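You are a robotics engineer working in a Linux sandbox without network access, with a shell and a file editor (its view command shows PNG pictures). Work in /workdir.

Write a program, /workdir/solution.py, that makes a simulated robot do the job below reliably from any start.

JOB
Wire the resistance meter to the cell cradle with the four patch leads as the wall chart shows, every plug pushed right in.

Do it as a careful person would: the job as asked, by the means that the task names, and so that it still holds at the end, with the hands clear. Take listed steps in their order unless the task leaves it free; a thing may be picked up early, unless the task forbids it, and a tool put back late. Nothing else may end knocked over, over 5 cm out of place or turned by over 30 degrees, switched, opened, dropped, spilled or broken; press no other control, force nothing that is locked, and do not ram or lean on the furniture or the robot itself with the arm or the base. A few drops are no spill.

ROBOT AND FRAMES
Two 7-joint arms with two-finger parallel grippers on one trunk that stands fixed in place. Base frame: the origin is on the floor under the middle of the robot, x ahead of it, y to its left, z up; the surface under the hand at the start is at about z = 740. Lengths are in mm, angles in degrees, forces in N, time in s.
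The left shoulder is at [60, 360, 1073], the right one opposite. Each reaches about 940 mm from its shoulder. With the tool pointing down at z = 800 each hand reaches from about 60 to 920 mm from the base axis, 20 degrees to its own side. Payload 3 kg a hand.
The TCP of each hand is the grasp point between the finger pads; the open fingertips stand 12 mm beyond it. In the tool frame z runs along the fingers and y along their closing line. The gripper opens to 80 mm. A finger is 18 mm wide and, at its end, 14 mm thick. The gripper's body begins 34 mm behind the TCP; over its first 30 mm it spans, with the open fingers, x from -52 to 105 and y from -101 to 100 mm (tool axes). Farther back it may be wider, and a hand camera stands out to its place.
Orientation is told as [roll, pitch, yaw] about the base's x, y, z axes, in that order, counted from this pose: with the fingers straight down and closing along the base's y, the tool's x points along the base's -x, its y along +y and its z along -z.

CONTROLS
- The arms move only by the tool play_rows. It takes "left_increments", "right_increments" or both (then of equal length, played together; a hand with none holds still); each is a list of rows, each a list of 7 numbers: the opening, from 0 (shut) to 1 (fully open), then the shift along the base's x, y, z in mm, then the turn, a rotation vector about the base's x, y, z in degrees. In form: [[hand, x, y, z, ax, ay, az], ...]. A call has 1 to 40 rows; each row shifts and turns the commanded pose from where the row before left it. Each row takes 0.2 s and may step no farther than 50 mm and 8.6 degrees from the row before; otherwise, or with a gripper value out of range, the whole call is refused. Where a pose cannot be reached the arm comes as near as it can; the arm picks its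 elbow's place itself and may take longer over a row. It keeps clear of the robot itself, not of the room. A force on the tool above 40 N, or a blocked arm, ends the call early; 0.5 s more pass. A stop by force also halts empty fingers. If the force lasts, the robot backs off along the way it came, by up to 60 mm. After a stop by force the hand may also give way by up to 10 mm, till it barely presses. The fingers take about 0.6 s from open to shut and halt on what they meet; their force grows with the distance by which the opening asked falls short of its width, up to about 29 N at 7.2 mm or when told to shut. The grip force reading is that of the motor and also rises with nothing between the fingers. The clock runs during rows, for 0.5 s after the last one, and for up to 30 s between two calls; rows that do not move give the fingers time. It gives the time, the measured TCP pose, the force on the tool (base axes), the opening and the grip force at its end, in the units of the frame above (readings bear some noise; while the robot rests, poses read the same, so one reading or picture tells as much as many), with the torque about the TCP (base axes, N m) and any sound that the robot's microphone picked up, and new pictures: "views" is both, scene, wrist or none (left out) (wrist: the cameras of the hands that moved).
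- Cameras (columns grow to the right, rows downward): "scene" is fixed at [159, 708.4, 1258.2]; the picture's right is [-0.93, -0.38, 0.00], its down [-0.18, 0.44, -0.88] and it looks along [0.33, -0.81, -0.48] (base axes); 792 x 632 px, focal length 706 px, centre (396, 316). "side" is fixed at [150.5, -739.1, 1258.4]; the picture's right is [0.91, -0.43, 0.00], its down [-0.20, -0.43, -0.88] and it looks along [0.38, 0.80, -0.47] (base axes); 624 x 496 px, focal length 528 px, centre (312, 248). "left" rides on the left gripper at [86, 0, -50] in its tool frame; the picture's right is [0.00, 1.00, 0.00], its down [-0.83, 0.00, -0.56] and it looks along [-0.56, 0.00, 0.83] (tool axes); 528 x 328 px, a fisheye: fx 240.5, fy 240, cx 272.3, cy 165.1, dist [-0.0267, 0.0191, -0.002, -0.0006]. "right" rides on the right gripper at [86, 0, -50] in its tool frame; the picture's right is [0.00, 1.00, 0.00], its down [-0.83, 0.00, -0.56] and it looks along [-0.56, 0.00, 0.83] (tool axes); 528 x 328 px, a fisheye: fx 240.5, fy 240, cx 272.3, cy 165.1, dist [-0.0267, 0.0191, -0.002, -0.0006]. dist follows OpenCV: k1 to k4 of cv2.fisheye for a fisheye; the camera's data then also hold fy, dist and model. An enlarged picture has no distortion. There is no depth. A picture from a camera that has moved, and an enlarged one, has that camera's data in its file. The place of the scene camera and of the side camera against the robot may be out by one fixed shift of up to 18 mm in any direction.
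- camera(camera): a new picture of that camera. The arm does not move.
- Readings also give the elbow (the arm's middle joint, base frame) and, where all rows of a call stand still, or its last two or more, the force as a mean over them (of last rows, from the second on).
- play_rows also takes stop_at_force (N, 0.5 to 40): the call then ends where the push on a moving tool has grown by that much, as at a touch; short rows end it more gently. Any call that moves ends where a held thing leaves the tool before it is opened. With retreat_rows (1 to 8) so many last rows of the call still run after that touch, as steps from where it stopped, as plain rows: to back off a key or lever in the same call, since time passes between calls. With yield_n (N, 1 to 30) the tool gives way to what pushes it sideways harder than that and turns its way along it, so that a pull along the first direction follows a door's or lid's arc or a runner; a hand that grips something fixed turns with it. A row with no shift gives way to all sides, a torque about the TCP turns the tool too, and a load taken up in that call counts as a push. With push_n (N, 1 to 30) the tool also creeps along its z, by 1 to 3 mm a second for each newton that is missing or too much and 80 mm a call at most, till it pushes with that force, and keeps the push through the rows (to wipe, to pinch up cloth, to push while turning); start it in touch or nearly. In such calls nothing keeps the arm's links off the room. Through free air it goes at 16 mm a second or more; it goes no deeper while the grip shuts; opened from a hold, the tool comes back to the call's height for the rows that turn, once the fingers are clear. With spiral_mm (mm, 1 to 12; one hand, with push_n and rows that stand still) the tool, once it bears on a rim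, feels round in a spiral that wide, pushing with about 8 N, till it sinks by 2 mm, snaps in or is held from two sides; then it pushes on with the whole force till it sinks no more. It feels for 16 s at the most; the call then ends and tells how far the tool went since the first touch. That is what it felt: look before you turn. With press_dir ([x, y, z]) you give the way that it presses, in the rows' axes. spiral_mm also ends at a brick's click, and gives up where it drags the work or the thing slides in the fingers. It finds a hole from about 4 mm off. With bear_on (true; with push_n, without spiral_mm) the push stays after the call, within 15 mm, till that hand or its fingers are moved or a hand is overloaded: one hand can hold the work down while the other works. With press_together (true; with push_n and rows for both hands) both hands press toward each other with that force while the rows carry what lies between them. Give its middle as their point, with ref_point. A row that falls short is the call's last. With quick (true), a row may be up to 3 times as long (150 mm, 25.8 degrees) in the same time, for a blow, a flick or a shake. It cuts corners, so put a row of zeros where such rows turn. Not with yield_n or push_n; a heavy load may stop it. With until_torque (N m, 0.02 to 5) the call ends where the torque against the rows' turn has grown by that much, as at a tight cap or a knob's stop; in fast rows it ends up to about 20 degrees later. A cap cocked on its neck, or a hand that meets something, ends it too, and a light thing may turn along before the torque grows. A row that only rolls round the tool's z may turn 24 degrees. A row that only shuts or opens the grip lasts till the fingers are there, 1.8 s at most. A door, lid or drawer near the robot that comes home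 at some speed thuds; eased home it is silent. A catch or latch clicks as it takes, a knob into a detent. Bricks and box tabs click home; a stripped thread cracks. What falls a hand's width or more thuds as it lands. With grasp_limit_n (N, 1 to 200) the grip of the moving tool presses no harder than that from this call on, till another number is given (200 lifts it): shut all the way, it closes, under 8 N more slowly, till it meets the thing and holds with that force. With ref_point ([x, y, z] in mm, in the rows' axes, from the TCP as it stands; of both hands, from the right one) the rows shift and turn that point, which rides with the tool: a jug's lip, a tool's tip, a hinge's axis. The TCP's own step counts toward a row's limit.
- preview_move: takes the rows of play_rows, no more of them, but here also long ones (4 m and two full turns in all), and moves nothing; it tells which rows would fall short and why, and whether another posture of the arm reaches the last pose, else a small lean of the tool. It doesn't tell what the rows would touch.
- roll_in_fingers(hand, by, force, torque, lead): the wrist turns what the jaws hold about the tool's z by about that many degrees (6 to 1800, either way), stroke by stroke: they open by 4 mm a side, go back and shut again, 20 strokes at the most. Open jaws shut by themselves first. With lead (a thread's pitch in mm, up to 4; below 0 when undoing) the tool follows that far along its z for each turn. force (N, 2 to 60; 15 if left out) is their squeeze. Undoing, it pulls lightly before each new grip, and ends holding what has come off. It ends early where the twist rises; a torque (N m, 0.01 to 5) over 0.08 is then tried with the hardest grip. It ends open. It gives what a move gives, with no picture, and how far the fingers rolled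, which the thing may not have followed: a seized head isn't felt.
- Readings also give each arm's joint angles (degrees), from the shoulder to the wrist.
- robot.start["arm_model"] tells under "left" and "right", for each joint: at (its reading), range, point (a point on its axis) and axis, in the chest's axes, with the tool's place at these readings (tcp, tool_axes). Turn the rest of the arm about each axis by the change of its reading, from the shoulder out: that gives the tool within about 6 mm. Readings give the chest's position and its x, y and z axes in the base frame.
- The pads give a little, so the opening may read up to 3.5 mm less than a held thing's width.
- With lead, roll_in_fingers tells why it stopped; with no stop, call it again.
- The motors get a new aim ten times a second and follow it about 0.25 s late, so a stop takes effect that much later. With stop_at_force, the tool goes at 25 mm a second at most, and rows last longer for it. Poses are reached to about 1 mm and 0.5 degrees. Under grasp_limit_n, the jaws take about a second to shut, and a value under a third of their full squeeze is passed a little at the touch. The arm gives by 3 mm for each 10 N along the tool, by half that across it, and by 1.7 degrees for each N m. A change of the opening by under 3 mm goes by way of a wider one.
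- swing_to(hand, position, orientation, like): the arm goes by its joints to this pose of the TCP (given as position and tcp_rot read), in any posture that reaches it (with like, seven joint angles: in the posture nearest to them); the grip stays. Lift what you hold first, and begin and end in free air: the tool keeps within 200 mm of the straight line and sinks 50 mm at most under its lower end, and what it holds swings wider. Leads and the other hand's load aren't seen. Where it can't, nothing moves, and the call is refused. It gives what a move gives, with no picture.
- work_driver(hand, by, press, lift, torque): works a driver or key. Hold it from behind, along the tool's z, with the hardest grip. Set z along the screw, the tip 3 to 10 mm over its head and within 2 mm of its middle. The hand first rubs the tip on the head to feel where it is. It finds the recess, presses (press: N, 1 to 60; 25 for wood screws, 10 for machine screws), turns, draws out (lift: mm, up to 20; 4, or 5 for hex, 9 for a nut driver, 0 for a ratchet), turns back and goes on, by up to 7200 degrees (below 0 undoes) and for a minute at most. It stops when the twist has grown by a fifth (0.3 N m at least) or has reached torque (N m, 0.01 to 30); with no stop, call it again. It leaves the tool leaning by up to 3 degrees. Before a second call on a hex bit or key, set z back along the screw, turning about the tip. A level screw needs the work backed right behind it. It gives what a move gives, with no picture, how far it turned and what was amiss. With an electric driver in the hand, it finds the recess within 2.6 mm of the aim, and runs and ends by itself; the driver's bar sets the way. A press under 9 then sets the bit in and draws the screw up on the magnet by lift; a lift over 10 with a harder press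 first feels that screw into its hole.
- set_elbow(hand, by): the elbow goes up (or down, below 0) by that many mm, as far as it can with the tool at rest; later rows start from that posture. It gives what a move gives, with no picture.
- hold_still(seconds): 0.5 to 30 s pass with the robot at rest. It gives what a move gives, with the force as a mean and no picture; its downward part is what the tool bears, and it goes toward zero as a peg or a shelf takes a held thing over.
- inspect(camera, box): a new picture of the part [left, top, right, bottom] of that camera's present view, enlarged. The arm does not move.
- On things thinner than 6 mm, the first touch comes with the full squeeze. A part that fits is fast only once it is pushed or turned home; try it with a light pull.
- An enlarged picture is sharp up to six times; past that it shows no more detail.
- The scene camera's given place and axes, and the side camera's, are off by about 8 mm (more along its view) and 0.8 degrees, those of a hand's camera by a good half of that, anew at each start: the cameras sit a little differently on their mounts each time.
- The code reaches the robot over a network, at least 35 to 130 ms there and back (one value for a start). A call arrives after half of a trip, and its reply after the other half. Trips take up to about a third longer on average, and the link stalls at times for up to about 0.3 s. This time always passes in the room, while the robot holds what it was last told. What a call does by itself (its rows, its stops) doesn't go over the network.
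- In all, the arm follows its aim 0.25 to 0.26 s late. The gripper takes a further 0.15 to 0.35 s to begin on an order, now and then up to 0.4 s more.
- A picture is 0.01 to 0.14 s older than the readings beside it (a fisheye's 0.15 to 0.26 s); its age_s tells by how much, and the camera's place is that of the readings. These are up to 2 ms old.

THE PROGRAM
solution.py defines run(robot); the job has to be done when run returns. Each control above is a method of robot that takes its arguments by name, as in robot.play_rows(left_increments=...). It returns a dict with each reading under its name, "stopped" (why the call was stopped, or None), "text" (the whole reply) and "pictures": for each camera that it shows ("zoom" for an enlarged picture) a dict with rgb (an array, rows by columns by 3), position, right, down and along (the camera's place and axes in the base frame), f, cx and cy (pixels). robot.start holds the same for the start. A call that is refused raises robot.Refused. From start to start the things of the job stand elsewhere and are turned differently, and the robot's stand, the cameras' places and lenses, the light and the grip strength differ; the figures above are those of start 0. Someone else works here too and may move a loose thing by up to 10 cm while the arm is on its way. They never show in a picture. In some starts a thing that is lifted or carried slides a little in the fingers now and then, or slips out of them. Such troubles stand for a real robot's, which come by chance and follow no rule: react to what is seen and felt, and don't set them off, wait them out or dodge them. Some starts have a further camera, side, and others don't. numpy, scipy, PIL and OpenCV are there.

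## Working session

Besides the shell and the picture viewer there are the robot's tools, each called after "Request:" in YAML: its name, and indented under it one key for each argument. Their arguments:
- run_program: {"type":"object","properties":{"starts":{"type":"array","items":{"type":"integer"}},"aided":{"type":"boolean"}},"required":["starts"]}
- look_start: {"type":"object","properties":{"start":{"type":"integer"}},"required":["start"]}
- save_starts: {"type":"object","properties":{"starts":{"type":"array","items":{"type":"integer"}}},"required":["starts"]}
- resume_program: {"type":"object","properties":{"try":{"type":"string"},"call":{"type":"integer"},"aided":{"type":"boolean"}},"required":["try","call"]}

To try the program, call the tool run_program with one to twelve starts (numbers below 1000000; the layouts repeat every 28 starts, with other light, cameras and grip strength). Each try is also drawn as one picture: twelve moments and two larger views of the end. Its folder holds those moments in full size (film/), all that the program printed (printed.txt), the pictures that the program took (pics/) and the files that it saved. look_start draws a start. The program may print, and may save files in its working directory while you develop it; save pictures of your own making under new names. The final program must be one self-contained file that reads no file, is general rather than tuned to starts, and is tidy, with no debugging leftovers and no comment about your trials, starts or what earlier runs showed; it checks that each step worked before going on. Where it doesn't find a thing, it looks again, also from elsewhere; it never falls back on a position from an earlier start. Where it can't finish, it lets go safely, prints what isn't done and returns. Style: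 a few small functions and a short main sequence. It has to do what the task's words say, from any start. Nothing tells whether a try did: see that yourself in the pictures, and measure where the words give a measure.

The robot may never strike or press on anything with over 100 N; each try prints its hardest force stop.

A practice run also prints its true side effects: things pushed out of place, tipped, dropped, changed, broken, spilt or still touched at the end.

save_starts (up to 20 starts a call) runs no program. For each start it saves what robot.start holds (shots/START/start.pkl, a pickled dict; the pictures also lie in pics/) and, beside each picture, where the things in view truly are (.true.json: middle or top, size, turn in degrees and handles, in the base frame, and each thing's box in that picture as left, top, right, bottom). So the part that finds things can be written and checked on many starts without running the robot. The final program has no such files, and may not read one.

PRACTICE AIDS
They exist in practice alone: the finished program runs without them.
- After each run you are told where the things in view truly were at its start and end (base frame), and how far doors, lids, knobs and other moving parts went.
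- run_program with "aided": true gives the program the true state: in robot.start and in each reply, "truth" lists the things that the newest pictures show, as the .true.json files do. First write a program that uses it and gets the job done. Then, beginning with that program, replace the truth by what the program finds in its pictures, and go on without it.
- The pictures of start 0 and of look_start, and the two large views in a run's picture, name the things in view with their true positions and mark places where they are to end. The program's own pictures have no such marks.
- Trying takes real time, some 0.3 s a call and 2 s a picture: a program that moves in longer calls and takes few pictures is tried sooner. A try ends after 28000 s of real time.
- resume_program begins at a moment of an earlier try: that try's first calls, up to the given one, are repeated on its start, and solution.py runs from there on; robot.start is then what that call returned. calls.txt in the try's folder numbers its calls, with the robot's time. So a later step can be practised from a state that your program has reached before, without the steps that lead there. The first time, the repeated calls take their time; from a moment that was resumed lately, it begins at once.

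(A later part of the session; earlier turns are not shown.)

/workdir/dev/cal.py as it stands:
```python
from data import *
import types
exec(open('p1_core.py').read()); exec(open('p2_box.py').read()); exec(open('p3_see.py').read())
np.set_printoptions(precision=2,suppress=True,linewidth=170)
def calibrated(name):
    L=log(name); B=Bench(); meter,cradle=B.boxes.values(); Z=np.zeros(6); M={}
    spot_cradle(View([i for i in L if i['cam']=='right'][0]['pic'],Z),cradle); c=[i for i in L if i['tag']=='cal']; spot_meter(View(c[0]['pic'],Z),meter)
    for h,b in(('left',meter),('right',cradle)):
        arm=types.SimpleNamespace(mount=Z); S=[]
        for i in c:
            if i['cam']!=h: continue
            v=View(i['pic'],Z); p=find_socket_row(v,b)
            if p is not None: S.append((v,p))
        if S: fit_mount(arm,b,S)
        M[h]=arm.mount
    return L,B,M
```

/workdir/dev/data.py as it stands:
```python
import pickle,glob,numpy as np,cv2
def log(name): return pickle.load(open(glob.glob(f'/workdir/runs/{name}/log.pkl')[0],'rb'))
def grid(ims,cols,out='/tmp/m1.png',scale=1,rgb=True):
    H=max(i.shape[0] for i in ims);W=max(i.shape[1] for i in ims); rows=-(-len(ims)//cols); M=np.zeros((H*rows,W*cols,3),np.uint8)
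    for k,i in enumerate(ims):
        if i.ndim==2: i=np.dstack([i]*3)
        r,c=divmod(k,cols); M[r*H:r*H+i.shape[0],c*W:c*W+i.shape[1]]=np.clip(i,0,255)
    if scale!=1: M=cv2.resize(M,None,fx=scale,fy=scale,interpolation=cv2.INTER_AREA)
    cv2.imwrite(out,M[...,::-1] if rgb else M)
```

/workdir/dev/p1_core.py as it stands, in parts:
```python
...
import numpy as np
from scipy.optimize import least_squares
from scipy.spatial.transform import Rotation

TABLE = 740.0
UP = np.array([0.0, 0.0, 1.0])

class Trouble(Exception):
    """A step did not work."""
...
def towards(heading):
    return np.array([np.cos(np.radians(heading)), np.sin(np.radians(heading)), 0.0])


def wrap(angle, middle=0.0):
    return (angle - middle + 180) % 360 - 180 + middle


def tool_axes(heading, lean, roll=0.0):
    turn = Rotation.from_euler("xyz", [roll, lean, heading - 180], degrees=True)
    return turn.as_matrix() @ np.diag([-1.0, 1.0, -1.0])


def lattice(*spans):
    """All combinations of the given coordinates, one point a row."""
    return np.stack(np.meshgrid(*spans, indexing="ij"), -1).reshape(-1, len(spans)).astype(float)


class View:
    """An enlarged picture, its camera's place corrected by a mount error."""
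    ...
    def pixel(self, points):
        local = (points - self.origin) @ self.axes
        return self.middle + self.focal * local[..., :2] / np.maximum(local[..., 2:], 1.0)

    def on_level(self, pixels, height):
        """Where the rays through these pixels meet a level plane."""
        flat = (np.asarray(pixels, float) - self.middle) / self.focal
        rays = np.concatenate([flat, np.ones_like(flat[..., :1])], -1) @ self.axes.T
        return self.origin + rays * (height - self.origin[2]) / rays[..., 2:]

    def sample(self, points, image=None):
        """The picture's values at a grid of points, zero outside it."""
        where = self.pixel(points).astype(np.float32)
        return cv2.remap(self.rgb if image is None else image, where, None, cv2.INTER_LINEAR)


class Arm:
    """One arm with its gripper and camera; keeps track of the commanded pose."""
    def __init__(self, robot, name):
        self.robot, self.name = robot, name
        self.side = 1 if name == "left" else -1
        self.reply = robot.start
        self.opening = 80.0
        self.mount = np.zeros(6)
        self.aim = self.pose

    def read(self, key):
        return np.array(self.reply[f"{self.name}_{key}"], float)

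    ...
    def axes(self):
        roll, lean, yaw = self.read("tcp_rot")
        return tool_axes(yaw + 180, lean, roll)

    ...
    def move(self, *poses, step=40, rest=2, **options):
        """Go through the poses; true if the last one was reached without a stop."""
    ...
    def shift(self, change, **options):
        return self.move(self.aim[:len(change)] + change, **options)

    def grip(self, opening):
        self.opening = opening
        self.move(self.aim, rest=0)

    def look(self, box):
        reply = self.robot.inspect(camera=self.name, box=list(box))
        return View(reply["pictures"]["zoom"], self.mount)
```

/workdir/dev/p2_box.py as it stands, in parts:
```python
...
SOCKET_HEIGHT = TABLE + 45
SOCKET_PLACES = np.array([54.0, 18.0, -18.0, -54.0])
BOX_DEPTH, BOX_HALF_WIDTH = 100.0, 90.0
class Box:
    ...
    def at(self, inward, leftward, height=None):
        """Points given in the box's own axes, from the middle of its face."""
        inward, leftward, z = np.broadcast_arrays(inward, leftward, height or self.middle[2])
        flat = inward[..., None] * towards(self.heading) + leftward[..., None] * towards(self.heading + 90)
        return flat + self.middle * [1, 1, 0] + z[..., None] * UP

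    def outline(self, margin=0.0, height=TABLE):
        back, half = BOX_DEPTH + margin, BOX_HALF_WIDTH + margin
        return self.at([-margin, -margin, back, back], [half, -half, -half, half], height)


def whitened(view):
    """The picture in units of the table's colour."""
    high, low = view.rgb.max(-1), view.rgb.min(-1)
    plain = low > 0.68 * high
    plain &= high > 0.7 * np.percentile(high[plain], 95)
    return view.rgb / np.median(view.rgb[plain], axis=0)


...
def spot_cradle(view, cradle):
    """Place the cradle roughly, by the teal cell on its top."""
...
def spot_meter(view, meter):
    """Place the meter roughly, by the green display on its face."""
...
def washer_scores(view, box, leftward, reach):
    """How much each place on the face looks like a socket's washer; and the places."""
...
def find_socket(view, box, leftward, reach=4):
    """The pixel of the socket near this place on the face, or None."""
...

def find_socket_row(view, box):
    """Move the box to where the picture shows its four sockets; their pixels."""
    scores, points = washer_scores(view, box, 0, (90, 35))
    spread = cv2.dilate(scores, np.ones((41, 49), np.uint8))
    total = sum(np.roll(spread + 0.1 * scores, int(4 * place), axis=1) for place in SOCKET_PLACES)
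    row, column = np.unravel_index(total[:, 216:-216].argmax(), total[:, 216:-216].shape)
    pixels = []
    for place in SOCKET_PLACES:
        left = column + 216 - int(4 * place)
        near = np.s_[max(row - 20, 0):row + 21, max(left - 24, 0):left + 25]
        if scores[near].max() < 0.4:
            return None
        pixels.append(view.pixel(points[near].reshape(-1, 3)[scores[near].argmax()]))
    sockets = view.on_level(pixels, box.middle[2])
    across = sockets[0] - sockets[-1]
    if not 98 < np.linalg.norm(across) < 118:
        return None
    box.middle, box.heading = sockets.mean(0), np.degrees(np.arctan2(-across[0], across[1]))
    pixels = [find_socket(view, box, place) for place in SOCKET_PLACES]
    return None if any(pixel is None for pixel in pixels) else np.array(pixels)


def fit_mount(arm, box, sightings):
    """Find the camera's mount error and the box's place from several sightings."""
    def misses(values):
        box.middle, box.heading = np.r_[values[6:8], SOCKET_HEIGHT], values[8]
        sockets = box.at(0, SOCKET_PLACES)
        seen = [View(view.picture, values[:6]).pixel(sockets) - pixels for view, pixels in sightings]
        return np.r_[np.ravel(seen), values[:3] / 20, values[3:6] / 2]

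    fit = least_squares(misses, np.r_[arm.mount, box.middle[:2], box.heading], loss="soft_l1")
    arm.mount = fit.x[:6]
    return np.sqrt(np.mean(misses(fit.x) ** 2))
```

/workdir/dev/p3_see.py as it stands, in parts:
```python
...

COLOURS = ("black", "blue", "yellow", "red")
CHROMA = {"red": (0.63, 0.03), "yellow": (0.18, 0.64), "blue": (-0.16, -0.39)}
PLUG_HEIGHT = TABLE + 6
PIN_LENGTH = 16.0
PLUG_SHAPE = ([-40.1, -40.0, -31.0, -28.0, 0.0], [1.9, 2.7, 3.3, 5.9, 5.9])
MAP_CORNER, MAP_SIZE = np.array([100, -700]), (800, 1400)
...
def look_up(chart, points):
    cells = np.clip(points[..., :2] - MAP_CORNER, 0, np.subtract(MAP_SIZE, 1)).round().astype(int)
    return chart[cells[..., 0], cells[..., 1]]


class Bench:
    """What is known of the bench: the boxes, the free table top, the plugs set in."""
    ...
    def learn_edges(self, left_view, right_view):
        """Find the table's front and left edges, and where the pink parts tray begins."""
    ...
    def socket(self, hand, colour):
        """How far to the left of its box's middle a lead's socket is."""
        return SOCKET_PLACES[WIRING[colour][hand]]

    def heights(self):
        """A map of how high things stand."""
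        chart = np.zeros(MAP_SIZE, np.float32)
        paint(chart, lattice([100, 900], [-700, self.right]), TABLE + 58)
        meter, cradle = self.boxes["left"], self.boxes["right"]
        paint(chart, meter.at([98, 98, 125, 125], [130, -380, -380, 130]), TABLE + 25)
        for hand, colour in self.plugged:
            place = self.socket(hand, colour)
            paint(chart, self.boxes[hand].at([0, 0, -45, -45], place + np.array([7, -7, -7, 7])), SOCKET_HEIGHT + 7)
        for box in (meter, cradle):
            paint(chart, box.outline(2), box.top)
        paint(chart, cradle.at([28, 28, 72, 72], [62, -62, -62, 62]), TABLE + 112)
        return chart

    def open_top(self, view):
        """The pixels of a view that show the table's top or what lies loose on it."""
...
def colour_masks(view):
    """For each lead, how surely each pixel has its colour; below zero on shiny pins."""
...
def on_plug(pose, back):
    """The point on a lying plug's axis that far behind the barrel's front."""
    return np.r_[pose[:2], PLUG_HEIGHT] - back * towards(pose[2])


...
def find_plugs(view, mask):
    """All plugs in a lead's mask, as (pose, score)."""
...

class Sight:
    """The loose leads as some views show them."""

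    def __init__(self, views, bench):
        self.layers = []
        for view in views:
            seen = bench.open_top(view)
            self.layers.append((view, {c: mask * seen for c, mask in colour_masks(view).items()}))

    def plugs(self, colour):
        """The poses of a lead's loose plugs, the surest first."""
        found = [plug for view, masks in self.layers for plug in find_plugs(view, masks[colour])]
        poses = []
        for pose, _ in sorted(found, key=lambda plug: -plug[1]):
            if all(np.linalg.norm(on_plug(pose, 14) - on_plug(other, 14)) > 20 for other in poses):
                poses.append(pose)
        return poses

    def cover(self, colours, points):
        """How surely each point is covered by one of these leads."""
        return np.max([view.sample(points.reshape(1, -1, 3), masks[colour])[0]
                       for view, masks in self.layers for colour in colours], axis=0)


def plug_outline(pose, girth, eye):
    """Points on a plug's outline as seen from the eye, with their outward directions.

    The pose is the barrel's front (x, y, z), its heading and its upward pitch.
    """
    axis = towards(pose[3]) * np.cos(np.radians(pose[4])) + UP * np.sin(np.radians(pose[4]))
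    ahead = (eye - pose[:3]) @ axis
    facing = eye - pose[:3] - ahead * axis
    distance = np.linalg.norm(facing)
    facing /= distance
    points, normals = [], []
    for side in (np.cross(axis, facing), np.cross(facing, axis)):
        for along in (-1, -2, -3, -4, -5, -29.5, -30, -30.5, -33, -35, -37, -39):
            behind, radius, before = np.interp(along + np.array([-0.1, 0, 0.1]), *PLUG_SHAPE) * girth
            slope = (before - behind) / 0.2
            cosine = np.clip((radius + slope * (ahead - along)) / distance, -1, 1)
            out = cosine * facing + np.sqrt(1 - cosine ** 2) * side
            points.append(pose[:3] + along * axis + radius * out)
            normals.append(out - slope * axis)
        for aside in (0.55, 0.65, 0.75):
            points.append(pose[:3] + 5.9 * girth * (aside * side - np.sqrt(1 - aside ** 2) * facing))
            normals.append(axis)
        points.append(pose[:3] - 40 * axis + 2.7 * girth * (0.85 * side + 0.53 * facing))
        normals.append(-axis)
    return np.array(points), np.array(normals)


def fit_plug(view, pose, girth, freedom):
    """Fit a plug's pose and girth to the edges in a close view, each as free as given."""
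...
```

```bash
cd /workdir/dev; python3 - <<'E'
s=open('p1_core.py').read()
s=s.replace("from scipy.optimize import least_squares\n","from scipy.optimize import least_squares\nfrom scipy.sparse import coo_matrix\nfrom scipy.sparse.csgraph import dijkstra\n")
s=s.replace('''TABLE = 740.0
''','''# The wall chart: each lead's socket, counted from the left, on the meter (FORCE+,
# SENSE+, SENSE-, FORCE-; the left hand's box) and on the cradle (A to D; the right hand's).
WIRING = {
    "black": {"left": 3, "right": 0},
    "blue": {"left": 2, "right": 1},
    "yellow": {"left": 1, "right": 2},
    "red": {"left": 0, "right": 3},
}
TABLE = 740.0
''')
s=s.replace('''def wrap(angle''','''def heading_of(vector):
    return np.degrees(np.arctan2(vector[..., 1], vector[..., 0]))


def wrap(angle''')
s=s.replace('''    def grip(self, opening):
        self.opening = opening
        self.move(self.aim, rest=0)
''','''    def settle(self, pose):
        """Go to a pose and take out what is left of the position's error."""
        reached = self.move(pose)
        for _ in range(3):
            miss = pose[:3] - self.read("position")
            if not reached or np.linalg.norm(miss) < 0.45:
                break
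            reached = self.shift(miss)
        return reached

    def grip(self, opening):
        self.opening = opening
        self.move(self.aim, rest=0)
        return self.read("finger_gap")
''')
open('p1_core.py','w').write(s)

s=open('p2_box.py').read()
a=s.index('def find_socket_row'); b=s.index('def fit_mount')
s=s[:a]+'''def find_sockets(view, box, places):
    """Move the box to where the picture shows these open sockets; their pixels, or None."""
    scores, points = washer_scores(view, box, 0, (90, 35))
    spread = cv2.dilate(scores, np.ones((41, 49), np.uint8)) + 0.1 * scores
    total = sum(np.roll(spread, int(4 * place), axis=1) for place in places)[:, 216:-216]
    row, column = np.unravel_index(total.argmax(), total.shape)
    pixels = []
    for place in places:
        left = column + 216 - int(4 * place)
        near = np.s_[max(row - 20, 0):row + 21, max(left - 24, 0):left + 25]
        if scores[near].max() < 0.5:
            return None
        pixels.append(view.pixel(points[near].reshape(-1, 3)[scores[near].argmax()]))
    sockets = view.on_level(pixels, SOCKET_HEIGHT)
    if len(places) > 2:
        box.heading = heading_of(sockets[0] - sockets[-1]) - 90
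    box.middle = box.middle + (sockets - box.at(0, places)).mean(0)
    pixels = [find_socket(view, box, place) for place in places]
    return None if any(pixel is None for pixel in pixels) else np.array(pixels)


'''+s[b:]
open('p2_box.py','w').write(s)
s=open('cal.py').read().replace('find_socket_row(v,b)','find_sockets(v,b,SOCKET_PLACES)'); open('cal.py','w').write(s)

s=open('p3_see.py').read()
s=s.replace('COLOURS = ("black", "blue", "yellow", "red")\n','')
s=s.replace("PIN_LENGTH = 16.0\n","PIN_LENGTH, PLUG_LENGTH, CABLE_LENGTH = 16.0, 40.0, 460.0\n")
s=s.replace('''    def heights(self):
        """A map of how high things stand."""''','''    def open_sockets(self, hand):
        return np.array(sorted((self.socket(hand, c) for c in WIRING if (hand, c) not in self.plugged), reverse=True))

    def heights(self, margin):
        """A map of how high things stand, with a margin all round them."""''')
s=s.replace('''TABLE + 112)
        return chart
''','''TABLE + 112)
        return cv2.dilate(chart, np.ones((2 * margin + 1,) * 2)) + margin
''')
a=s.index('class Sight:'); b=s.index('def plug_outline')
s=s[:a]+'''def cheapest_way(cost, first, last):
    """The cells of the cheapest way between two cells of a cost map."""
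    number = np.arange(cost.size).reshape(cost.shape)
    pairs = [(number[1:], number[:-1], 1), (number[:, 1:], number[:, :-1], 1),
             (number[1:, 1:], number[:-1, :-1], 1.41), (number[1:, :-1], number[:-1, 1:], 1.41)]
    one, other, length = (np.concatenate([np.broadcast_to(pair[i], pair[0].shape).ravel() for pair in pairs])
                          for i in range(3))
    graph = coo_matrix((length * (cost.flat[one] + cost.flat[other]), (one, other)), (cost.size,) * 2)
    _, before = dijkstra(graph, False, number[tuple(last)], return_predecessors=True)
    way = [number[tuple(first)]]
    while before[way[-1]] >= 0:
        way.append(before[way[-1]])
    return np.column_stack(np.unravel_index(way, cost.shape))


class Lead:
    """A lead as seen: its loose plugs by the hand they are for, and its cable from left to right."""

    def __init__(self, colour, plugs, cable):
        self.colour, self.plugs, self.cable = colour, plugs, cable

    def body(self):
        """Points along the lead, with its radius at each."""
        parts = [np.c_[self.cable[:, :2], np.full(len(self.cable), 2.0)]]
        for pose in self.plugs.values():
            parts.append([[*on_plug(pose, back)[:2], 6 if 0 <= back <= 28 else 3] for back in range(-16, 41, 2)])
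        return np.concatenate(parts)


class Sight:
    """The leads as some views show them."""

    def __init__(self, views, bench):
        self.bench, self.views = bench, views
        self.seen = [bench.open_top(view) for view in views]
        self.masks = [colour_masks(view) for view in views]

    def plugs(self, colour):
        """The poses of a lead's loose plugs, the surest first."""
        found = [plug for view, masks, seen in zip(self.views, self.masks, self.seen)
                 for plug in find_plugs(view, masks[colour] * seen)]
        poses = []
        for pose, _ in sorted(found, key=lambda plug: -plug[1]):
            if all(np.linalg.norm(on_plug(pose, 14) - on_plug(other, 14)) > 20 for other in poses):
                poses.append(pose)
        return poses

    def shows_plugged(self, hand, colour):
        inward, aside = np.mgrid[-26:-10:2, -2:3:2]
        barrel = self.bench.boxes[hand].at(inward, self.bench.socket(hand, colour) + aside)
        return max(view.sample(barrel, masks[colour]).mean() for view, masks in zip(self.views, self.masks)) > 0.4

    def cable(self, colour, first, last):
        """The course of a cable between two places; where it is hidden it is taken as straight."""
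        x, y = np.mgrid[self.bench.front - 40:self.bench.boxes["left"].middle[0] + 110:2, -560:600:2]
        grid = np.dstack([x, y, np.full(x.shape, TABLE + 2)])
        cost, nearest = np.full(x.shape, 3.0), np.full(x.shape, np.inf)
        for view, masks, seen in zip(self.views, self.masks, self.seen):
            own = view.sample(grid, masks[colour])
            other = view.sample(grid, np.max(list(masks.values()), axis=0))
            distance = np.linalg.norm(grid - view.origin, axis=-1)
            better = (view.sample(grid, seen) > 0) & (distance < nearest)
            cost[better] = np.minimum(np.interp(own, [0.2, 0.8], [30, 1]), np.interp(other, [0.2, 0.8], [30, 5]))[better]
            nearest[better] = distance[better]
        ends = np.clip((np.array([first, last]) - grid[0, 0])[:, :2] / 2, 0, np.subtract(x.shape, 1)).round().astype(int)
        way = grid[tuple(cheapest_way(cost, *ends).T)]
        return cv2.blur(way, (1, 7), borderType=cv2.BORDER_REPLICATE)

    def lead(self, colour):
        """A lead with both its ends, or None if one is not to be seen."""
        hands = [hand for hand in self.bench.boxes if (hand, colour) not in self.bench.plugged]
        poses = sorted(self.plugs(colour)[:len(hands)], key=lambda pose: -pose[1])
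        if len(poses) < len(hands):
            return None
        plugs, ends = dict(zip(hands, poses)), []
        for hand, box in self.bench.boxes.items():
            if hand in plugs:
                ends.append(on_plug(plugs[hand], PLUG_LENGTH))
            else:
                tail = box.at(-50, self.bench.socket(hand, colour))
                view = min(self.views, key=lambda view: np.linalg.norm(view.origin - tail))
                ends.append(view.on_level(view.pixel(tail), TABLE + 2))
        return Lead(colour, plugs, self.cable(colour, *ends))


'''+s[b:]
open('p3_see.py','w').write(s)
E
cat > t6.py <<'E'
from cal import *
import time
def draw(V,B,leads,sc=1.5):
    X,Y=np.mgrid[B.boxes['left'].middle[0]+120:B.front-40:-sc,520:-500:-sc]; P=np.dstack([X,Y,X*0+743]); im=np.where((Y>0)[...,None],V[0].sample(P,whitened(V[0])),V[1].sample(P,whitened(V[1])))*190
    im=np.clip(im,0,255).astype(np.uint8); px=lambda p:np.round(np.c_[(520-p[:,1])/sc,(X[0,0]-p[:,0])/sc]).astype(np.int32)
    for l in leads:
        if l is None: continue
        col=dict(black=(255,255,255),blue=(0,255,255),yellow=(0,120,0),red=(255,0,255))[l.colour]
        cv2.polylines(im,[px(l.cable)],False,col,1)
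        for p in l.plugs.values(): cv2.arrowedLine(im,*map(tuple,px(np.array([on_plug(p,40),on_plug(p,-16)])).tolist()),col,1)
    for b in B.boxes.values(): cv2.polylines(im,[px(b.outline())],True,(0,255,0),1)
    return im
if __name__=='__main__':
  ims=[]
  for k in (29,34,35,36,40,45):
    L,B,M=calibrated(f'010_start{k}'); V=[View(i['pic'],M[i['cam']]) for i in L[:2]]; t=time.time(); B.learn_edges(*V); S=Sight(V,B)
    leads=[S.lead(c) for c in WIRING]; print(k,round(time.time()-t,1),[round(np.linalg.norm(np.diff(l.cable,axis=0),axis=1).sum()) for l in leads]); ims.append(draw(V,B,leads))
  grid(ims,2)
E
python3 t6.py
```

```text
29 1.2 [463, 466, 468, 465]
34 1.2 [468, 472, 469, 466]
35 1.2 [463, 466, 467, 464]
36 1.5 [467, 472, 468, 468]
40 1.4 [461, 463, 464, 464]
45 1.5 [462, 466, 466, 465]
```

View /tmp/m1.png

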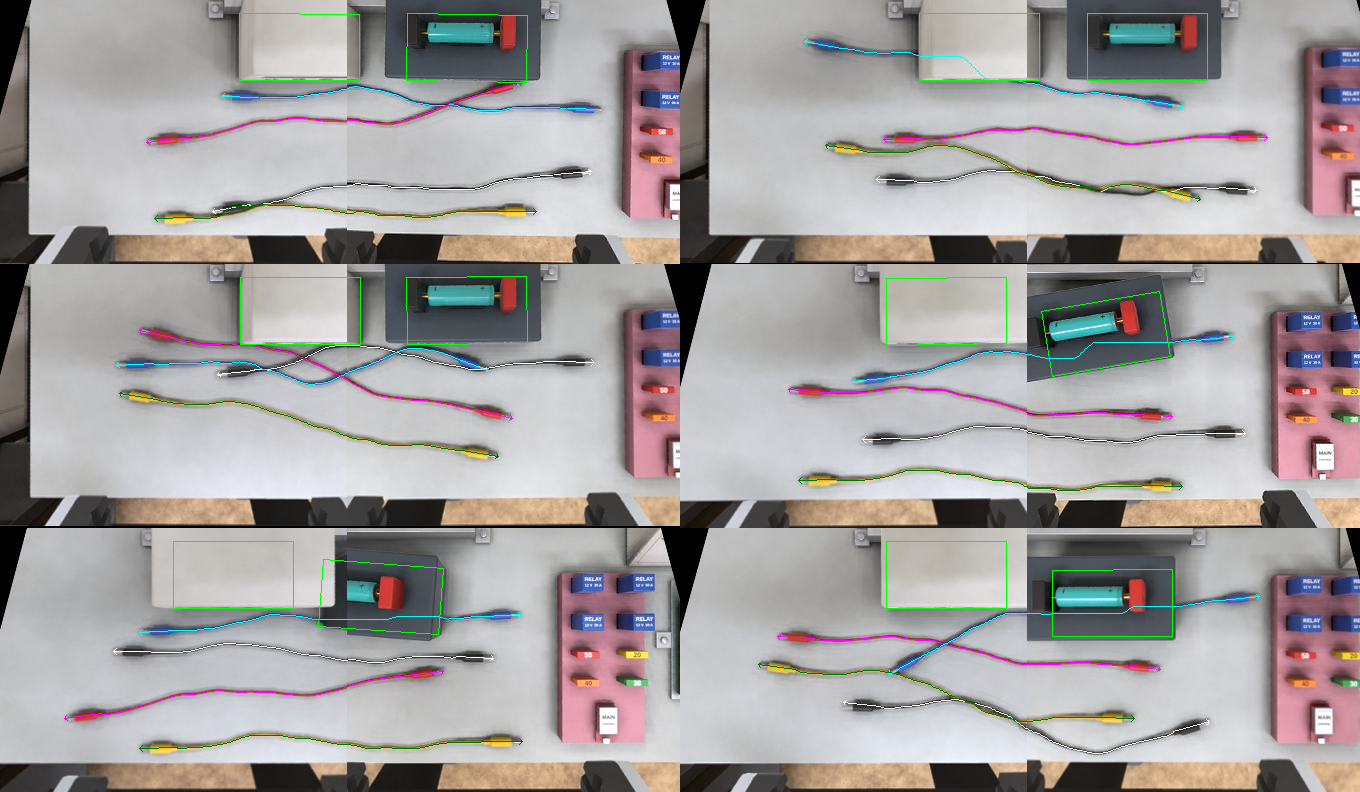

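```bash
cd /workdir/dev; cat > p4_plan.py <<'E'


# ---------------------------------------------------------------- planning

LEAN = 34.0
GRIP_BACK = 19.0
OPENING = 21.0
HAND_BLOCKS = (  # x, y and z spans in the tool's frame
    ((-26, 26), (-102, 102), (-50, -34)), ((-32, 32), (-102, 102), (-105, -50)),
    ((-52, -26), (-45, 45), (-105, -34)), ((26, 106), (-25, 25), (-100, -36)),
    ((-50, 50), (-50, 50), (-220, -105)), ((-10, 10), (-40, 40), (-34, -8)), ((-9, 9), (-25, 25), (-8, 12)),
)
HAND = np.concatenate([lattice(*(np.linspace(a, b, int(b - a) // 12 + 2) for a, b in block))
                       for block in HAND_BLOCKS])


def hand_fits(pose, heights):
    points = pose[:3] + HAND @ tool_axes(*pose[3:]).T
    return bool((points[:, 2] > look_up(heights, points)).all())


def off_shoulder(pose):
    """The pose, moved ahead if it is too close under a shoulder for the arm to fold."""
    radius = np.clip(230 + 0.9 * (pose[2] - 790), 200, 340)
    ahead = 60 + np.sqrt(max(radius ** 2 - (abs(pose[1]) - 360) ** 2, 0))
    return np.r_[max(pose[0], ahead), pose[1:]]


def route(start, goal, bench):
    """Poses that lead from start to goal, no higher than needed to clear everything."""
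    heights = bench.heights(10)
    for level in (TABLE, TABLE + 90, TABLE + 150):
        first, last = (np.r_[pose[:2], max(pose[2], level), pose[3:]] for pose in (start, goal))
        change = last - first
        count = int(max(np.linalg.norm(change[:3]) / 38, np.hypot(*change[3:]) / 7.8)) + 2
        way = [off_shoulder(pose) for pose in np.linspace(first, last, count)]
        if all(hand_fits(pose, heights) for pose in way[1:-1]):
            break
    return way + [off_shoulder(goal)]


def grasp_pose(point, heading, lean, gap=0.7):
    """The pose in which the fingertips end that far above the table."""
    tips = 12 * np.cos(np.radians(lean)) + 9 * abs(np.sin(np.radians(lean)))
    return np.r_[point[:2], TABLE + tips + gap, heading, lean]


def plug_grasp(plug, side):
    """The grasp from which a lying plug can be pushed into a socket."""
    return grasp_pose(on_plug(plug, GRIP_BACK), wrap(plug[2], 60 * side), LEAN)


def finger_room(pose, others):
    """How far the fingertips stay from the other leads as they close."""
    offset = others[:, :2] - pose[:2]
    along = np.abs(offset @ towards(pose[3])[:2]) - 8
    across = np.abs(offset @ towards(pose[3] + 90)[:2]) - OPENING / 2 - 14
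    return (np.hypot(np.maximum(along, 0), np.maximum(across, 0)) - others[:, 2]).min(initial=100)


def in_range(pose, side):
    return -45 < side * pose[3] < 165 and side * pose[1] > -130 and off_shoulder(pose)[0] < pose[0] + 5


def hooked_side(lead, box):
    """The side (1 left, -1 right) at which a cable is caught behind a foot of the box, or 0."""
    offset = lead.cable - box.middle
    inward, leftward = offset @ towards(box.heading), offset @ towards(box.heading + 90)
    caught = (inward > 7) & (inward < BOX_DEPTH) & (np.abs(np.abs(leftward) - BOX_HALF_WIDTH + 6) < 3)
    return int(np.sign(leftward[caught][inward[caught].argmax()])) if caught.any() else 0


class Hold:
    """A way to take hold of a lead, that far from the plug that is to be moved."""

    def __init__(self, hand, pose, length, turned, on_cable):
        self.hand, self.pose, self.length, self.turned, self.on_cable = hand, pose, length, turned, on_cable


class Planner:
    """Chooses grasps and places for one lead among the others."""

    def __init__(self, bench, lead, leads):
        self.bench, self.lead = bench, lead
        self.others = np.concatenate([other.body() for other in leads if other is not lead] + [np.zeros((0, 3))])
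        self.heights = {margin: bench.heights(margin) for margin in (4, 15, 30, 45)}

    def hand_room(self, pose):
        """The widest margin that the hand has in this pose, 0 if it does not fit."""
        return max((margin for margin, heights in self.heights.items() if hand_fits(pose, heights)), default=0)

    def plug_room(self, end):
        """The hand's margin when it takes this plug for plugging in; 0 if it cannot."""
        pose = plug_grasp(self.lead.plugs[end], SIDE[end])
        return self.hand_room(pose) if in_range(pose, SIDE[end]) else 0

    def crowded(self, end):
        return finger_room(plug_grasp(self.lead.plugs[end], SIDE[end]), self.others) < 0.5

    def holds(self, end):
        """The possible holds, beginning with those nearest to this plug."""
        cable = self.lead.cable[::SIDE[end]]
        lengths = PLUG_LENGTH + np.r_[0, np.linalg.norm(np.diff(cable, axis=0), axis=1).cumsum()]
        places = [(on_plug(self.lead.plugs[end], 13), self.lead.plugs[end][2], 13, False)]
        along = [(cable[i], heading_of(cable[i - 6] - cable[i + 6]), lengths[i], True)
                 for i in range(8, len(cable) - 8, 5)]
        places += [place for place in along if place[2] < 200]
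        places += [(on_plug(plug, 13), plug[2] + 180, CABLE_LENGTH + 2 * PLUG_LENGTH - 13, False)
                   for other, plug in self.lead.plugs.items() if other != end]
        places += [place for place in along if 200 <= place[2] < 400]
        for point, direction, length, on_cable in places:
            hand = "left" if point[1] > 0 else "right"
            turned = 180 * (abs(wrap(direction - 70 * SIDE[hand])) > 90)
            for lean in (15, 5, 30, -8):
                pose = grasp_pose(point, wrap(direction + turned, 60 * SIDE[hand]), lean, -0.7 if on_cable else 0.7)
                if (in_range(pose, SIDE[hand]) and self.bench.holds(pose, 3)
                        and finger_room(pose, self.others) > 2 and hand_fits(pose, self.heights[4])):
                    yield Hold(hand, pose, length, turned, on_cable)
                    break

    def tether(self, end, hold):
        """The socket that the lead's other end is in, and how far from it the hold may go."""
        other = OTHER[end]
        if other in self.lead.plugs:
            return np.zeros(3), np.inf
        return self.bench.boxes[other].at(-60, self.bench.socket(other, self.lead.colour)), CABLE_LENGTH - hold.length

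    def laying(self, end, hold):
        """The hand's way that lifts this plug clear and lays it down in a free place."""
        side, bench, length = SIDE[end], self.bench, hold.length
        anchor, slack = self.tether(end, hold)
        lift = min(length + 35, 505)
        steps = [(min(length, 90), lift), (0.36 * length + 8, 0.8 * lift), (0.68 * length + 4, 0.53 * lift),
                 (0.9 * length, 0.2 * lift), (0.97 * length, 0)] if length > 100 else [(length, lift), (length, 0)]
        choices = []
        for spot in lattice(np.arange(bench.front + 35, bench.boxes[end].middle[0] - 70, 10),
                            side * np.arange(0, 440, 15), side * np.array([90, 65, 30])):
            heading = wrap(spot[2] + hold.turned, 60 * SIDE[hold.hand])
            way = [np.r_[on_plug(spot, back)[:2], hold.pose[2] + up, heading, hold.pose[4]] for back, up in steps]
            grasp = plug_grasp(spot, side)
            if not (bench.holds(on_plug(spot, -PIN_LENGTH), 25) and bench.holds(way[-1], 55 if length > 100 else 25)
                    and in_range(grasp, side) and in_range(way[-1], SIDE[hold.hand])
                    and SIDE[hold.hand] * way[0][1] > -130
                    and all(np.linalg.norm(pose[:3] - anchor) < slack for pose in way)):
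                continue
            crowding = sum(max(wanted - finger_room(pose, self.others), 0)
                           for pose, wanted in ((grasp, 8 + length / 40), (way[-1], 8)))
            cost = 4 * crowding + 0.06 * np.linalg.norm(spot[:2] - self.lead.plugs[end][:2])
            choices.append((cost + 0.15 * abs(spot[2] - 90 * side) + max(bench.front + 70 - spot[0], 0) / 2, grasp, way))
        for _, grasp, way in sorted(choices, key=lambda choice: choice[0]):
            if self.hand_room(grasp) >= 45 and self.hand_room(way[-1]) >= 15:
                return way
        return None

    def shifting(self, end):
        """A hold and a way that bring this plug to a free place, or None."""
        for hold in self.holds(end):
            way = self.laying(end, hold)
            if way:
                return hold, way
        return None
E
cat > p5_act.py <<'E'


# ------------------------------------------------------------------ acting

WIDE_BOX, FACE_BOX = (112, 10, 432, 230), (132, 0, 412, 170)
HOVER_BOX, HELD_BOX = (182, 100, 362, 280), (207, 165, 337, 295)
SURVEY_POSES = ((405, 200, 1000, 0, 20), (420, 290, 1030, 20, 24), (430, 150, 1060, 0, 26))
FACE_POSES = ((-135, 0, 845, 0, 34), (-105, -90, 830, 35, 45), (-110, 50, 830, -25, 25),
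              (-110, 54, 797, 0, 34), (-110, -54, 797, 0, 34))


class Job:
    """The two arms at the bench."""

    def __init__(self, robot):
        self.robot, self.bench = robot, Bench()
        self.arms = {hand: Arm(robot, hand) for hand in SIDE}

    def travel(self, arm, goal, **options):
        if not arm.move(*route(arm.aim, np.array(goal, float), self.bench), **options):
            raise Trouble(f"the {arm.name} hand did not get to {np.round(goal[:3])}")

    def make_way(self, arm):
        """Move the other arm well off to its own side."""
        other = self.arms[OTHER[arm.name]]
        goal = np.array([470, 470 * other.side, 930, 60 * other.side, 20], float)
        if np.linalg.norm(other.aim - goal) > 10:
            self.travel(other, goal)

    def overview(self, attempt=0):
        """Both hands look down on their halves of the table."""
        for arm in self.arms.values():
            goal = np.multiply(SURVEY_POSES[attempt % len(SURVEY_POSES)], [1, arm.side, 1, arm.side, 1])
            arm.opening = 80
            if np.linalg.norm(arm.aim - goal) > 10:
                known = all(box.middle is not None for box in self.bench.boxes.values())
                arm.move(*(route(arm.aim, goal, self.bench) if known else [goal]))
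        return [arm.look(WIDE_BOX) for arm in self.arms.values()]

    def face_pose(self, arm, pose):
        box = self.bench.boxes[arm.name]
        return np.r_[box.at(pose[0], arm.side * pose[1], pose[2]), box.heading + arm.side * pose[3], pose[4]]

    def find_boxes(self):
        """Place both boxes roughly, then exactly while calibrating the hand cameras on them."""
        meter, cradle = self.bench.boxes.values()
        for attempt in range(3):
            views = self.overview(attempt)
            if any(spot_cradle(view, cradle) for view in views[::-1]):
                break
        else:
            raise Trouble("the cell cradle is not to be seen")
        left = self.arms["left"]
        for leftward in (250, 150, 350):
            left.move([max(cradle.middle[0] - 130, 345), cradle.middle[1] + leftward, 900, 0, LEAN])
            if spot_meter(left.look(FACE_BOX), meter):
                break
        else:
            raise Trouble("the meter is not to be seen")
        for arm in self.arms.values():
            self.calibrate(arm)
        self.bench.learn_edges(*(View(view.picture, arm.mount) for view, arm in zip(views, self.arms.values())))

    def calibrate(self, arm):
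        box, sightings = self.bench.boxes[arm.name], []
        self.make_way(arm)
        for pose in 2 * FACE_POSES:
            arm.move(*route(arm.aim, self.face_pose(arm, pose), self.bench), rest=3)
            view = arm.look(FACE_BOX)
            pixels = find_sockets(view, box, SOCKET_PLACES)
            sightings += [] if pixels is None else [(view, pixels)]
            if len(sightings) == len(FACE_POSES):
                break
        if len(sightings) < 3 or fit_mount(arm, box, sightings) > 1.5:
            raise Trouble(f"the sockets of the {box.name} are not to be made out")

    def find_again(self, arm):
        """Look where a box's open sockets are now."""
        box, places = self.bench.boxes[arm.name], self.bench.open_sockets(arm.name)
        self.make_way(arm)
        for pose in FACE_POSES[:3]:
            self.travel(arm, self.face_pose(arm, pose))
            if find_sockets(arm.look(FACE_BOX), box, places) is not None:
                return
        raise Trouble(f"the sockets of the {box.name} are not to be made out")

    def touch_face(self, arm, box, leftward, height):
        """Set the shut fingertips against a box's face."""
        arm.opening = 0
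        self.travel(arm, np.r_[box.at(-45, leftward, height), box.heading, 45])
        arm.move(box.at(-22, leftward, height))
        if arm.move(box.at(-8, leftward, height), step=1.5, stop_at_force=3):
            raise Trouble(f"the {box.name} is not where it was")

    def back_cradle(self):
        """Slide the cradle back to the rail that the meter stands against."""
        (meter, cradle), arm = self.bench.boxes.values(), self.arms["right"]
        gap = (meter.middle - cradle.middle) @ towards(meter.heading)
        if gap < 2:
            return
        self.make_way(arm)
        self.touch_face(arm, cradle, 0, TABLE + 32)
        arm.shift((gap - 4) * towards(meter.heading), step=4, stop_at_force=28)
        arm.shift(7 * towards(meter.heading), step=1, stop_at_force=6)
        arm.shift(-40 * towards(meter.heading))
        cradle.middle, cradle.heading = cradle.middle + gap * towards(meter.heading), meter.heading
        self.find_again(arm)

    def close_on(self, arm, pose, gaps):
        """From above a lead, go down and close the fingers on it."""
        arm.opening = OPENING
        arm.move(pose + [0, 0, max(arm.aim[2] - pose[2] - 25, 22), 0, 0])
        arm.move(pose + [0, 0, 14, 0, 0], step=10, stop_at_force=8, rest=0)
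        arm.settle(pose + [0, 0, 14, 0, 0])
        arm.shift([0, 0, -14], step=2.5, stop_at_force=6)
        if arm.pose[2] > pose[2] + 3:
            raise Trouble("the fingers were stopped above the table")
        if not gaps[0] < arm.grip(0) < gaps[1]:
            raise Trouble(f"the fingers closed to {arm.read('finger_gap')} mm")

    def take_plug(self, arm, colour, plug):
        """Look at a plug from close above, and take it ready for plugging in."""
        grasp = plug_grasp(plug, arm.side)
        arm.opening = 60
        self.travel(arm, grasp + [0, 0, 55, 0, 0])
        near = [pose for pose in Sight([arm.look(HOVER_BOX)], self.bench).plugs(colour)
                if np.linalg.norm(pose[:2] - plug[:2]) < 10 and abs(wrap(pose[2] - plug[2])) < 15]
        if not near:
            raise Trouble(f"the {colour} plug is not where it was")
        self.close_on(arm, plug_grasp(near[0], arm.side), (8.5, 12.5))

    def take(self, hold):
        arm = self.arms[hold.hand]
        arm.opening = OPENING
        self.travel(arm, hold.pose + [0, 0, 50, 0, 0])
        self.close_on(arm, hold.pose, (0.6, 5) if hold.on_cable else (8.5, 12.5))
        return arm

    def put_down(self, arm, pose):
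        arm.move(pose + [0, 0, 15, 0, 0], step=15, rest=0)
        arm.move(pose + [0, 0, 1, 0, 0], step=4, stop_at_force=4)
        arm.grip(OPENING)
        arm.shift([0, 0, 45])

    def shift_plug(self, hold, way):
        """Lift a lead till its plug hangs clear, and lay it down elsewhere."""
        self.make_way(self.arms[hold.hand])
        arm = self.take(hold)
        arm.shift([0, 0, 35], step=15, rest=0)
        self.travel(arm, way[0], step=25, rest=2 + int(hold.length / 80))
        arm.move(*(off_shoulder(pose) for pose in way[:-1]), step=15, rest=0)
        self.put_down(arm, way[-1])

    def unhook(self, planner, hand):
        """Tip a box back against its rail and swing the cable out from behind its feet."""
        box, side, lead = self.bench.boxes[hand], SIDE[hand], planner.lead
        hold = next((hold for hold in planner.holds(hand) if hold.hand == hand and hold.length < 100), None)
        if hold is None:
            raise Trouble(f"there is no hold on the {lead.colour} lead beside the {box.name}")
        helper = self.arms[OTHER[hand]]
        self.make_way(self.arms[hand])
        arm = self.take(hold)
        self.touch_face(helper, box, -side * 65, box.top - 9)
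        touch, rise = helper.aim.copy(), box.top - 11 - TABLE
        arc = [touch + np.r_[(2 + rise * np.sin(a) + 100 * (1 - np.cos(a))) * towards(box.heading)
                             + (100 * np.sin(a) - rise * (1 - np.cos(a))) * UP, 0, 0] for a in np.radians([0, 4, 8])]
        try:
            helper.move(*arc, step=1.5, stop_at_force=32)
            self.probe()
            goal = np.r_[box.middle[0] - 180, hold.pose[1:]]
            outward = side * np.array([0, 60, 0, 0, 0])
            arm.move(hold.pose + [-20, 0, 12, 0, 0], goal + [60, 0, 70, 0, 0] + outward / 2, goal + [0, 0, 70, 0, 0] + outward,
                     step=5, stop_at_force=7)
            self.probe()
        finally:
            helper.move(*arc[::-1], touch, step=1.5, rest=0)
            helper.shift(-40 * towards(box.heading))
        self.make_way(arm)
        goal[1] = np.clip(goal[1], self.bench.right + 70, self.bench.left - 70)
        self.travel(arm, goal + [0, 0, 70, 0, 0])
        self.put_down(arm, goal)

    def probe(self):
        self.robot.camera(camera="scene")

    def held_plug(self, arm, colour):
        """The barrel's front and the plug's axis, as the hand camera shows them."""
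        view = arm.look(HELD_BOX)
        pose = arm.pose
        guess = np.r_[pose[:3] + GRIP_BACK * towards(pose[3]) - 9.7 * UP, pose[3], 0]
        plug, _, misfit = fit_plug(view, guess, 1.0, np.array([5, 5, 5, 5, 10, 0.001]))
        print(colour, np.round(plug - guess, 1), round(misfit, 2))
        return plug

    def plug_in(self, hand, colour, plug):
        arm, box, place = self.arms[hand], self.bench.boxes[hand], self.bench.socket(hand, colour)
        self.make_way(arm)
        self.take_plug(arm, colour, plug)
        arm.shift([0, 0, 35], step=15, rest=0)
        self.travel(arm, np.r_[box.at(-110, place, SOCKET_HEIGHT + 10), box.heading, LEAN], step=30, rest=3)
        view = arm.look(FACE_BOX)
        if any(find_socket(view, box, other) is None for other in self.bench.open_sockets(hand)):
            raise Trouble(f"the {box.name} is not where it was")
        socket = view.on_level(find_socket(view, box, place), SOCKET_HEIGHT)
        if arm.read("finger_gap") < 8.5:
            raise Trouble(f"the {colour} plug slipped out of the fingers")
        held = self.held_plug(arm, colour)
        heading, lean = arm.pose[3] + wrap(box.heading - held[3]), arm.pose[4] - held[4]
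        seated = socket - tool_axes(heading, lean) @ arm.axes.T @ (held[:3] - arm.pose[:3])
        inward = towards(box.heading)
        for aside, up in ((0, 0), (0, 2.5), (0, -2.5), (2.5, 0), (-2.5, 0)):
            ready = seated - (PIN_LENGTH + 4) * inward + aside * towards(box.heading + 90) + up * UP
            arm.settle(np.r_[ready, heading, lean])
            arm.shift(10 * inward, step=1.5, stop_at_force=5, rest=0)
            if (seated - arm.pose[:3]) @ inward < PIN_LENGTH - 2.5:
                break
            arm.shift(-8 * inward, rest=0)
        else:
            raise Trouble(f"the {colour} plug does not enter its socket")
        arm.shift(((seated - arm.aim[:3]) @ inward + 5) * inward, step=1.2, stop_at_force=15, rest=0)
        short = (seated - arm.pose[:3]) @ inward
        print(hand, colour, "short", round(short, 1), "snap" in arm.reply["text"], (aside, up))
        arm.grip(OPENING)
        arm.shift(-25 * inward + 40 * UP, step=20)
        self.bench.plugged.add((hand, colour))

    def let_go(self):
        """Lay down whatever a hand still holds, and lift the hands off the table."""
        for arm in self.arms.values():
            if arm.opening == 0 and arm.read("finger_gap") > 0.6 and arm.aim[2] > TABLE + 25:
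                place = np.clip(arm.aim[:2], [self.bench.front + 50, self.bench.right + 70],
                                [self.bench.boxes[arm.name].middle[0] - 130, self.bench.left - 70])
                pose = grasp_pose(place, *arm.aim[3:])
                arm.move(*route(arm.aim, pose + [0, 0, 45, 0, 0], self.bench), step=20)
                self.put_down(arm, pose)
            elif arm.aim[2] < TABLE + 45:
                arm.grip(max(arm.opening, OPENING))
                arm.shift([0, 0, 45])

    def survey(self):
        """The leads as they lie now; looks from elsewhere if a plug is not to be seen."""
        for attempt in range(3):
            sight = Sight(self.overview(attempt), self.bench)
            leads = [sight.lead(colour) for colour in WIRING]
            if all(leads):
                break
        return [lead for lead in leads if lead]

    def work(self, leads):
        """Do the next thing that the leads need."""
        planners = [Planner(self.bench, lead, leads) for lead in leads if lead.plugs]
        planners.sort(key=lambda planner: len(planner.lead.plugs))
        for planner in planners:
            for hand, box in self.bench.boxes.items():
                if hooked_side(planner.lead, box):
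                    return self.unhook(planner, hand)
        for patient in (True, False):
            for planner in planners:
                lead = planner.lead
                ends = sorted(lead.plugs, key=planner.plug_room)
                blocked = [end for end in ends if not planner.plug_room(end)]
                crowded = [end for end in ends if planner.crowded(end)]
                if not blocked and not crowded:
                    return self.plug_in(ends[0], lead.colour, lead.plugs[ends[0]])
                for end in blocked if patient else crowded:
                    plan = planner.shifting(end)
                    if plan:
                        return self.shift_plug(*plan)
        raise Trouble("no lead can be taken")


def run(robot):
    job = Job(robot)
    job.find_boxes()
    job.back_cradle()
    for _ in range(24):
        if len(job.bench.plugged) == 2 * len(WIRING):
            break
        try:
            job.work(job.survey())
        except Trouble as trouble:
            print(trouble)
            job.let_go()
    job.overview()
E
python3 - <<'E'
s=open('/workdir/dev/p1_core.py').read()
s=s.replace('''TABLE = 740.0
''','''SIDE = {"left": 1, "right": -1}
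OTHER = {"left": "right", "right": "left"}
TABLE = 740.0
''',1).replace('self.side = 1 if name == "left" else -1','self.side = SIDE[name]')
open('/workdir/dev/p1_core.py','w').write(s)
E
cat > rec.py <<'E'


# ---- development recorder (not part of the final program)
import pickle as _pk, time as _tm, builtins as _bi
_LOG=open('log.txt','w')
def say(*a): _bi.print(*a,file=_LOG,flush=True)
def print(*a): say('>>',*a)
class Rec:
    def __init__(s,robot):
        s._r=robot; s.start=robot.start; s.Refused=robot.Refused; s.items=[]; s.n=0; s.last=robot.start; s.tag=''; s.truth=robot.start.get('truth'); s.job=None
    def __getattr__(s,name):
        f=getattr(s._r,name)
        def call(**k):
            import sys
            fr=sys._getframe(1); st=[]
            while fr and fr.f_code.co_name!='run': st.append(fr.f_code.co_name); fr=fr.f_back
            st='<'.join([x for x in st if x not in('move','shift','look','call','<lambda>','<listcomp>','<genexpr>','work','wrapped')][:3])
            r=f(**k); s.n+=1
            if 'left_position' in r: s.last=r
            if r.get('truth'): s.truth=r['truth']
            if r.get('pictures'):
                s.items.append(dict(n=s.n,tag=s.tag,st=st,cam=k.get('camera'),box=k.get('box'),pic=list(r['pictures'].values())[0],truth=r.get('truth'),state=state(s.job),last={a:b for a,b in s.last.items() if a not in('pictures','truth','text','arm_model')}))
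                say(f'#{s.n} pic {k.get("camera")} {st}')
            elif 'left_position' in r:
                for h in('left','right'):
                    if h+'_increments' in k or k.get('hand')==h or name=='hold_still':
                        ro=r[h+'_tcp_rot']; hd=[x for x in r['text'].split('\n') if 'heard' in x]
                        say(f"#{s.n} t{r['t']:.0f} {h[0]} {r[h+'_position']} h{(ro[2]+360)%360-180:.0f} l{ro[1]:.0f} F{np.round(r.get(h+'_mean force',r[h+'_wrist_force'])).astype(int).tolist()} g{r[h+'_finger_gap']} q{np.round(r[h+'_joint angles']).astype(int).tolist()} {st}".replace(', ',','),hd or '',('STOP '+r['stopped'][:50]) if r['stopped'] else '')
            elif name=='preview_move' and 'every row' not in r['text']: say(f'#{s.n} preview',r['text'][:200])
            return r
        return call
    def save(s): _pk.dump(s.items,open('log.pkl','wb'))
def state(j):
    if j is None: return None
    b=j.bench
    return dict(mounts={h:a.mount.copy() for h,a in j.arms.items()},boxes={h:(None if x.middle is None else x.middle.copy(),x.heading) for h,x in b.boxes.items()},edges=(b.front,b.left,b.right),plugged=set(b.plugged))
def _fmt(x):
    if isinstance(x,np.ndarray): return str(np.round(x).astype(int).tolist())
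    if isinstance(x,Hold): return f'hold({x.hand},{_fmt(x.pose)},s={x.length:.0f})'
    if isinstance(x,Planner): return x.lead.colour
    if isinstance(x,Arm): return x.name
    if isinstance(x,list): return _fmt(x[0])+'..'+_fmt(x[-1])
    return str(x)
def _trace(name):
    f=getattr(Job,name)
    def wrapped(self,*a,**k):
        self.robot.job=self; say(f'== #{self.robot.n}',name,*map(_fmt,a)); return f(self,*a,**k)
    setattr(Job,name,wrapped)
for _n in('find_boxes','back_cradle','plug_in','shift_plug','unhook','let_go','unplug','press_home'):
    if hasattr(Job,_n): _trace(_n)
_run=run
def run(robot):
    r=Rec(robot)
    try: _run(r)
    except BaseException:
        import traceback; say(traceback.format_exc()); raise
    finally: r.save()
E
cat > build.sh <<'E'
#!/bin/bash
cd /workdir/dev; cat p1_core.py p2_box.py p3_see.py p4_plan.py p5_act.py > prog.py
if [ "$1" = final ]; then cp prog.py ../solution.py; else cat prog.py $1 rec.py > ../solution.py; fi
python3 -m pyflakes prog.py 2>/dev/null; python3 -c "import ast;ast.parse(open('../solution.py').read())"
E
chmod +x build.sh; ./build.sh
cat > t7.py <<'E'
from cal import *
exec(open('prog.py').read())
import time
for k in (29,34,35,36,40,45):
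    L,B,M=calibrated(f'010_start{k}'); V=[View(i['pic'],M[i['cam']]) for i in L[:2]]; B.learn_edges(*V); S=Sight(V,B); leads=[S.lead(c) for c in WIRING]
    for l in leads:
        t=time.time(); P=Planner(B,l,leads); out=[]
        for e in l.plugs:
            r,c=P.plug_room(e),P.crowded(e); out.append(f'{e[0]}:{r}{"C" if c else ""}')
            if not r or c:
                p=P.shifting(e); out.append(p and f'({p[0].hand[0]} s={p[0].length:.0f} lean{p[0].pose[4]:.0f} {p[1][0][:4].round()} {p[1][-1][:2].round()})')
        print(k,l.colour,[hooked_side(l,b) for b in B.boxes.values()],*out,round(time.time()-t,1))
E
python3 t7.py
```

```text
29 black [0, 0] l:45C (l s=148 lean15 [336.  90. 937.  90.] [336.  36.]) r:30 0.3
29 blue [0, 0] l:0 (r s=527 lean15 [ 336.  120. 1260.  -90.] [ 336. -301.]) r:0 (r s=13 lean15 [ 365. -188.  803.  -30.] [ 365. -188.]) 0.6
29 yellow [0, 0] l:45 r:45 0.0
29 red [0, 0] l:15 r:0 (l s=527 lean15 [ 326. -120. 1260.   90.] [326. 301.]) 0.3
34 black [0, 0] l:30 r:30 0.0
34 blue [1, 0] l:0 (l s=13 lean15 [405. 377. 803.  90.] [405. 377.]) r:0 (l s=527 lean15 [ 325. -120. 1260.   90.] [325. 301.]) 0.6
34 yellow [0, 0] l:4 r:45C (l s=527 lean15 [ 325. -120. 1260.   90.] [325. 301.]) 0.2
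34 red [0, 0] l:0C (r s=527 lean15 [ 325.  105. 1260.  -90.] [ 325. -316.]) r:0 (r s=13 lean15 [ 364. -278.  803.  -30.] [ 364. -278.]) 0.7
35 black [0, 0] l:0C None r:0 None 0.1
35 blue [0, 0] l:15 r:0C (l s=527 lean15 [ 327.  -90. 1260.   90.] [327. 331.]) 0.2
35 yellow [0, 0] l:30 r:30 0.0
35 red [0, 0] l:0 (l s=13 lean15 [407. 377. 803.  90.] [407. 377.]) r:0 (l s=527 lean15 [ 327.  -90. 1260.   90.] [327. 331.]) 0.5
36 black [0, 0] l:30 r:4 0.0
36 blue [0, 1] l:0C None r:0 None 0.1
36 yellow [0, 0] l:45 r:45 0.0
36 red [0, 0] l:15 r:0 None 0.3
40 black [0, 0] l:0 (l s=13 lean5 [386. 407. 801.  90.] [386. 407.]) r:0 (r s=13 lean-8 [ 325. -174.  802.  -30.] [ 325. -174.]) 0.6
40 blue [0, -1] l:0 None r:0 (r s=13 lean15 [ 325. -174.  803.  -30.] [ 325. -174.]) 0.5
40 yellow [0, 0] l:45 r:30 0.0
40 red [0, 0] l:45 r:0C None 4.0
45 black [0, 0] l:30 r:30 0.0
45 blue [0, -1] l:0C None r:0 (r s=13 lean15 [283.   6. 803. -30.] [283.   6.]) 0.5
45 yellow [0, 0] l:45 r:4 0.0
45 red [0, 0] l:0 (l s=13 lean15 [354. 362. 803.  90.] [354. 362.]) r:0 None 0.6
```

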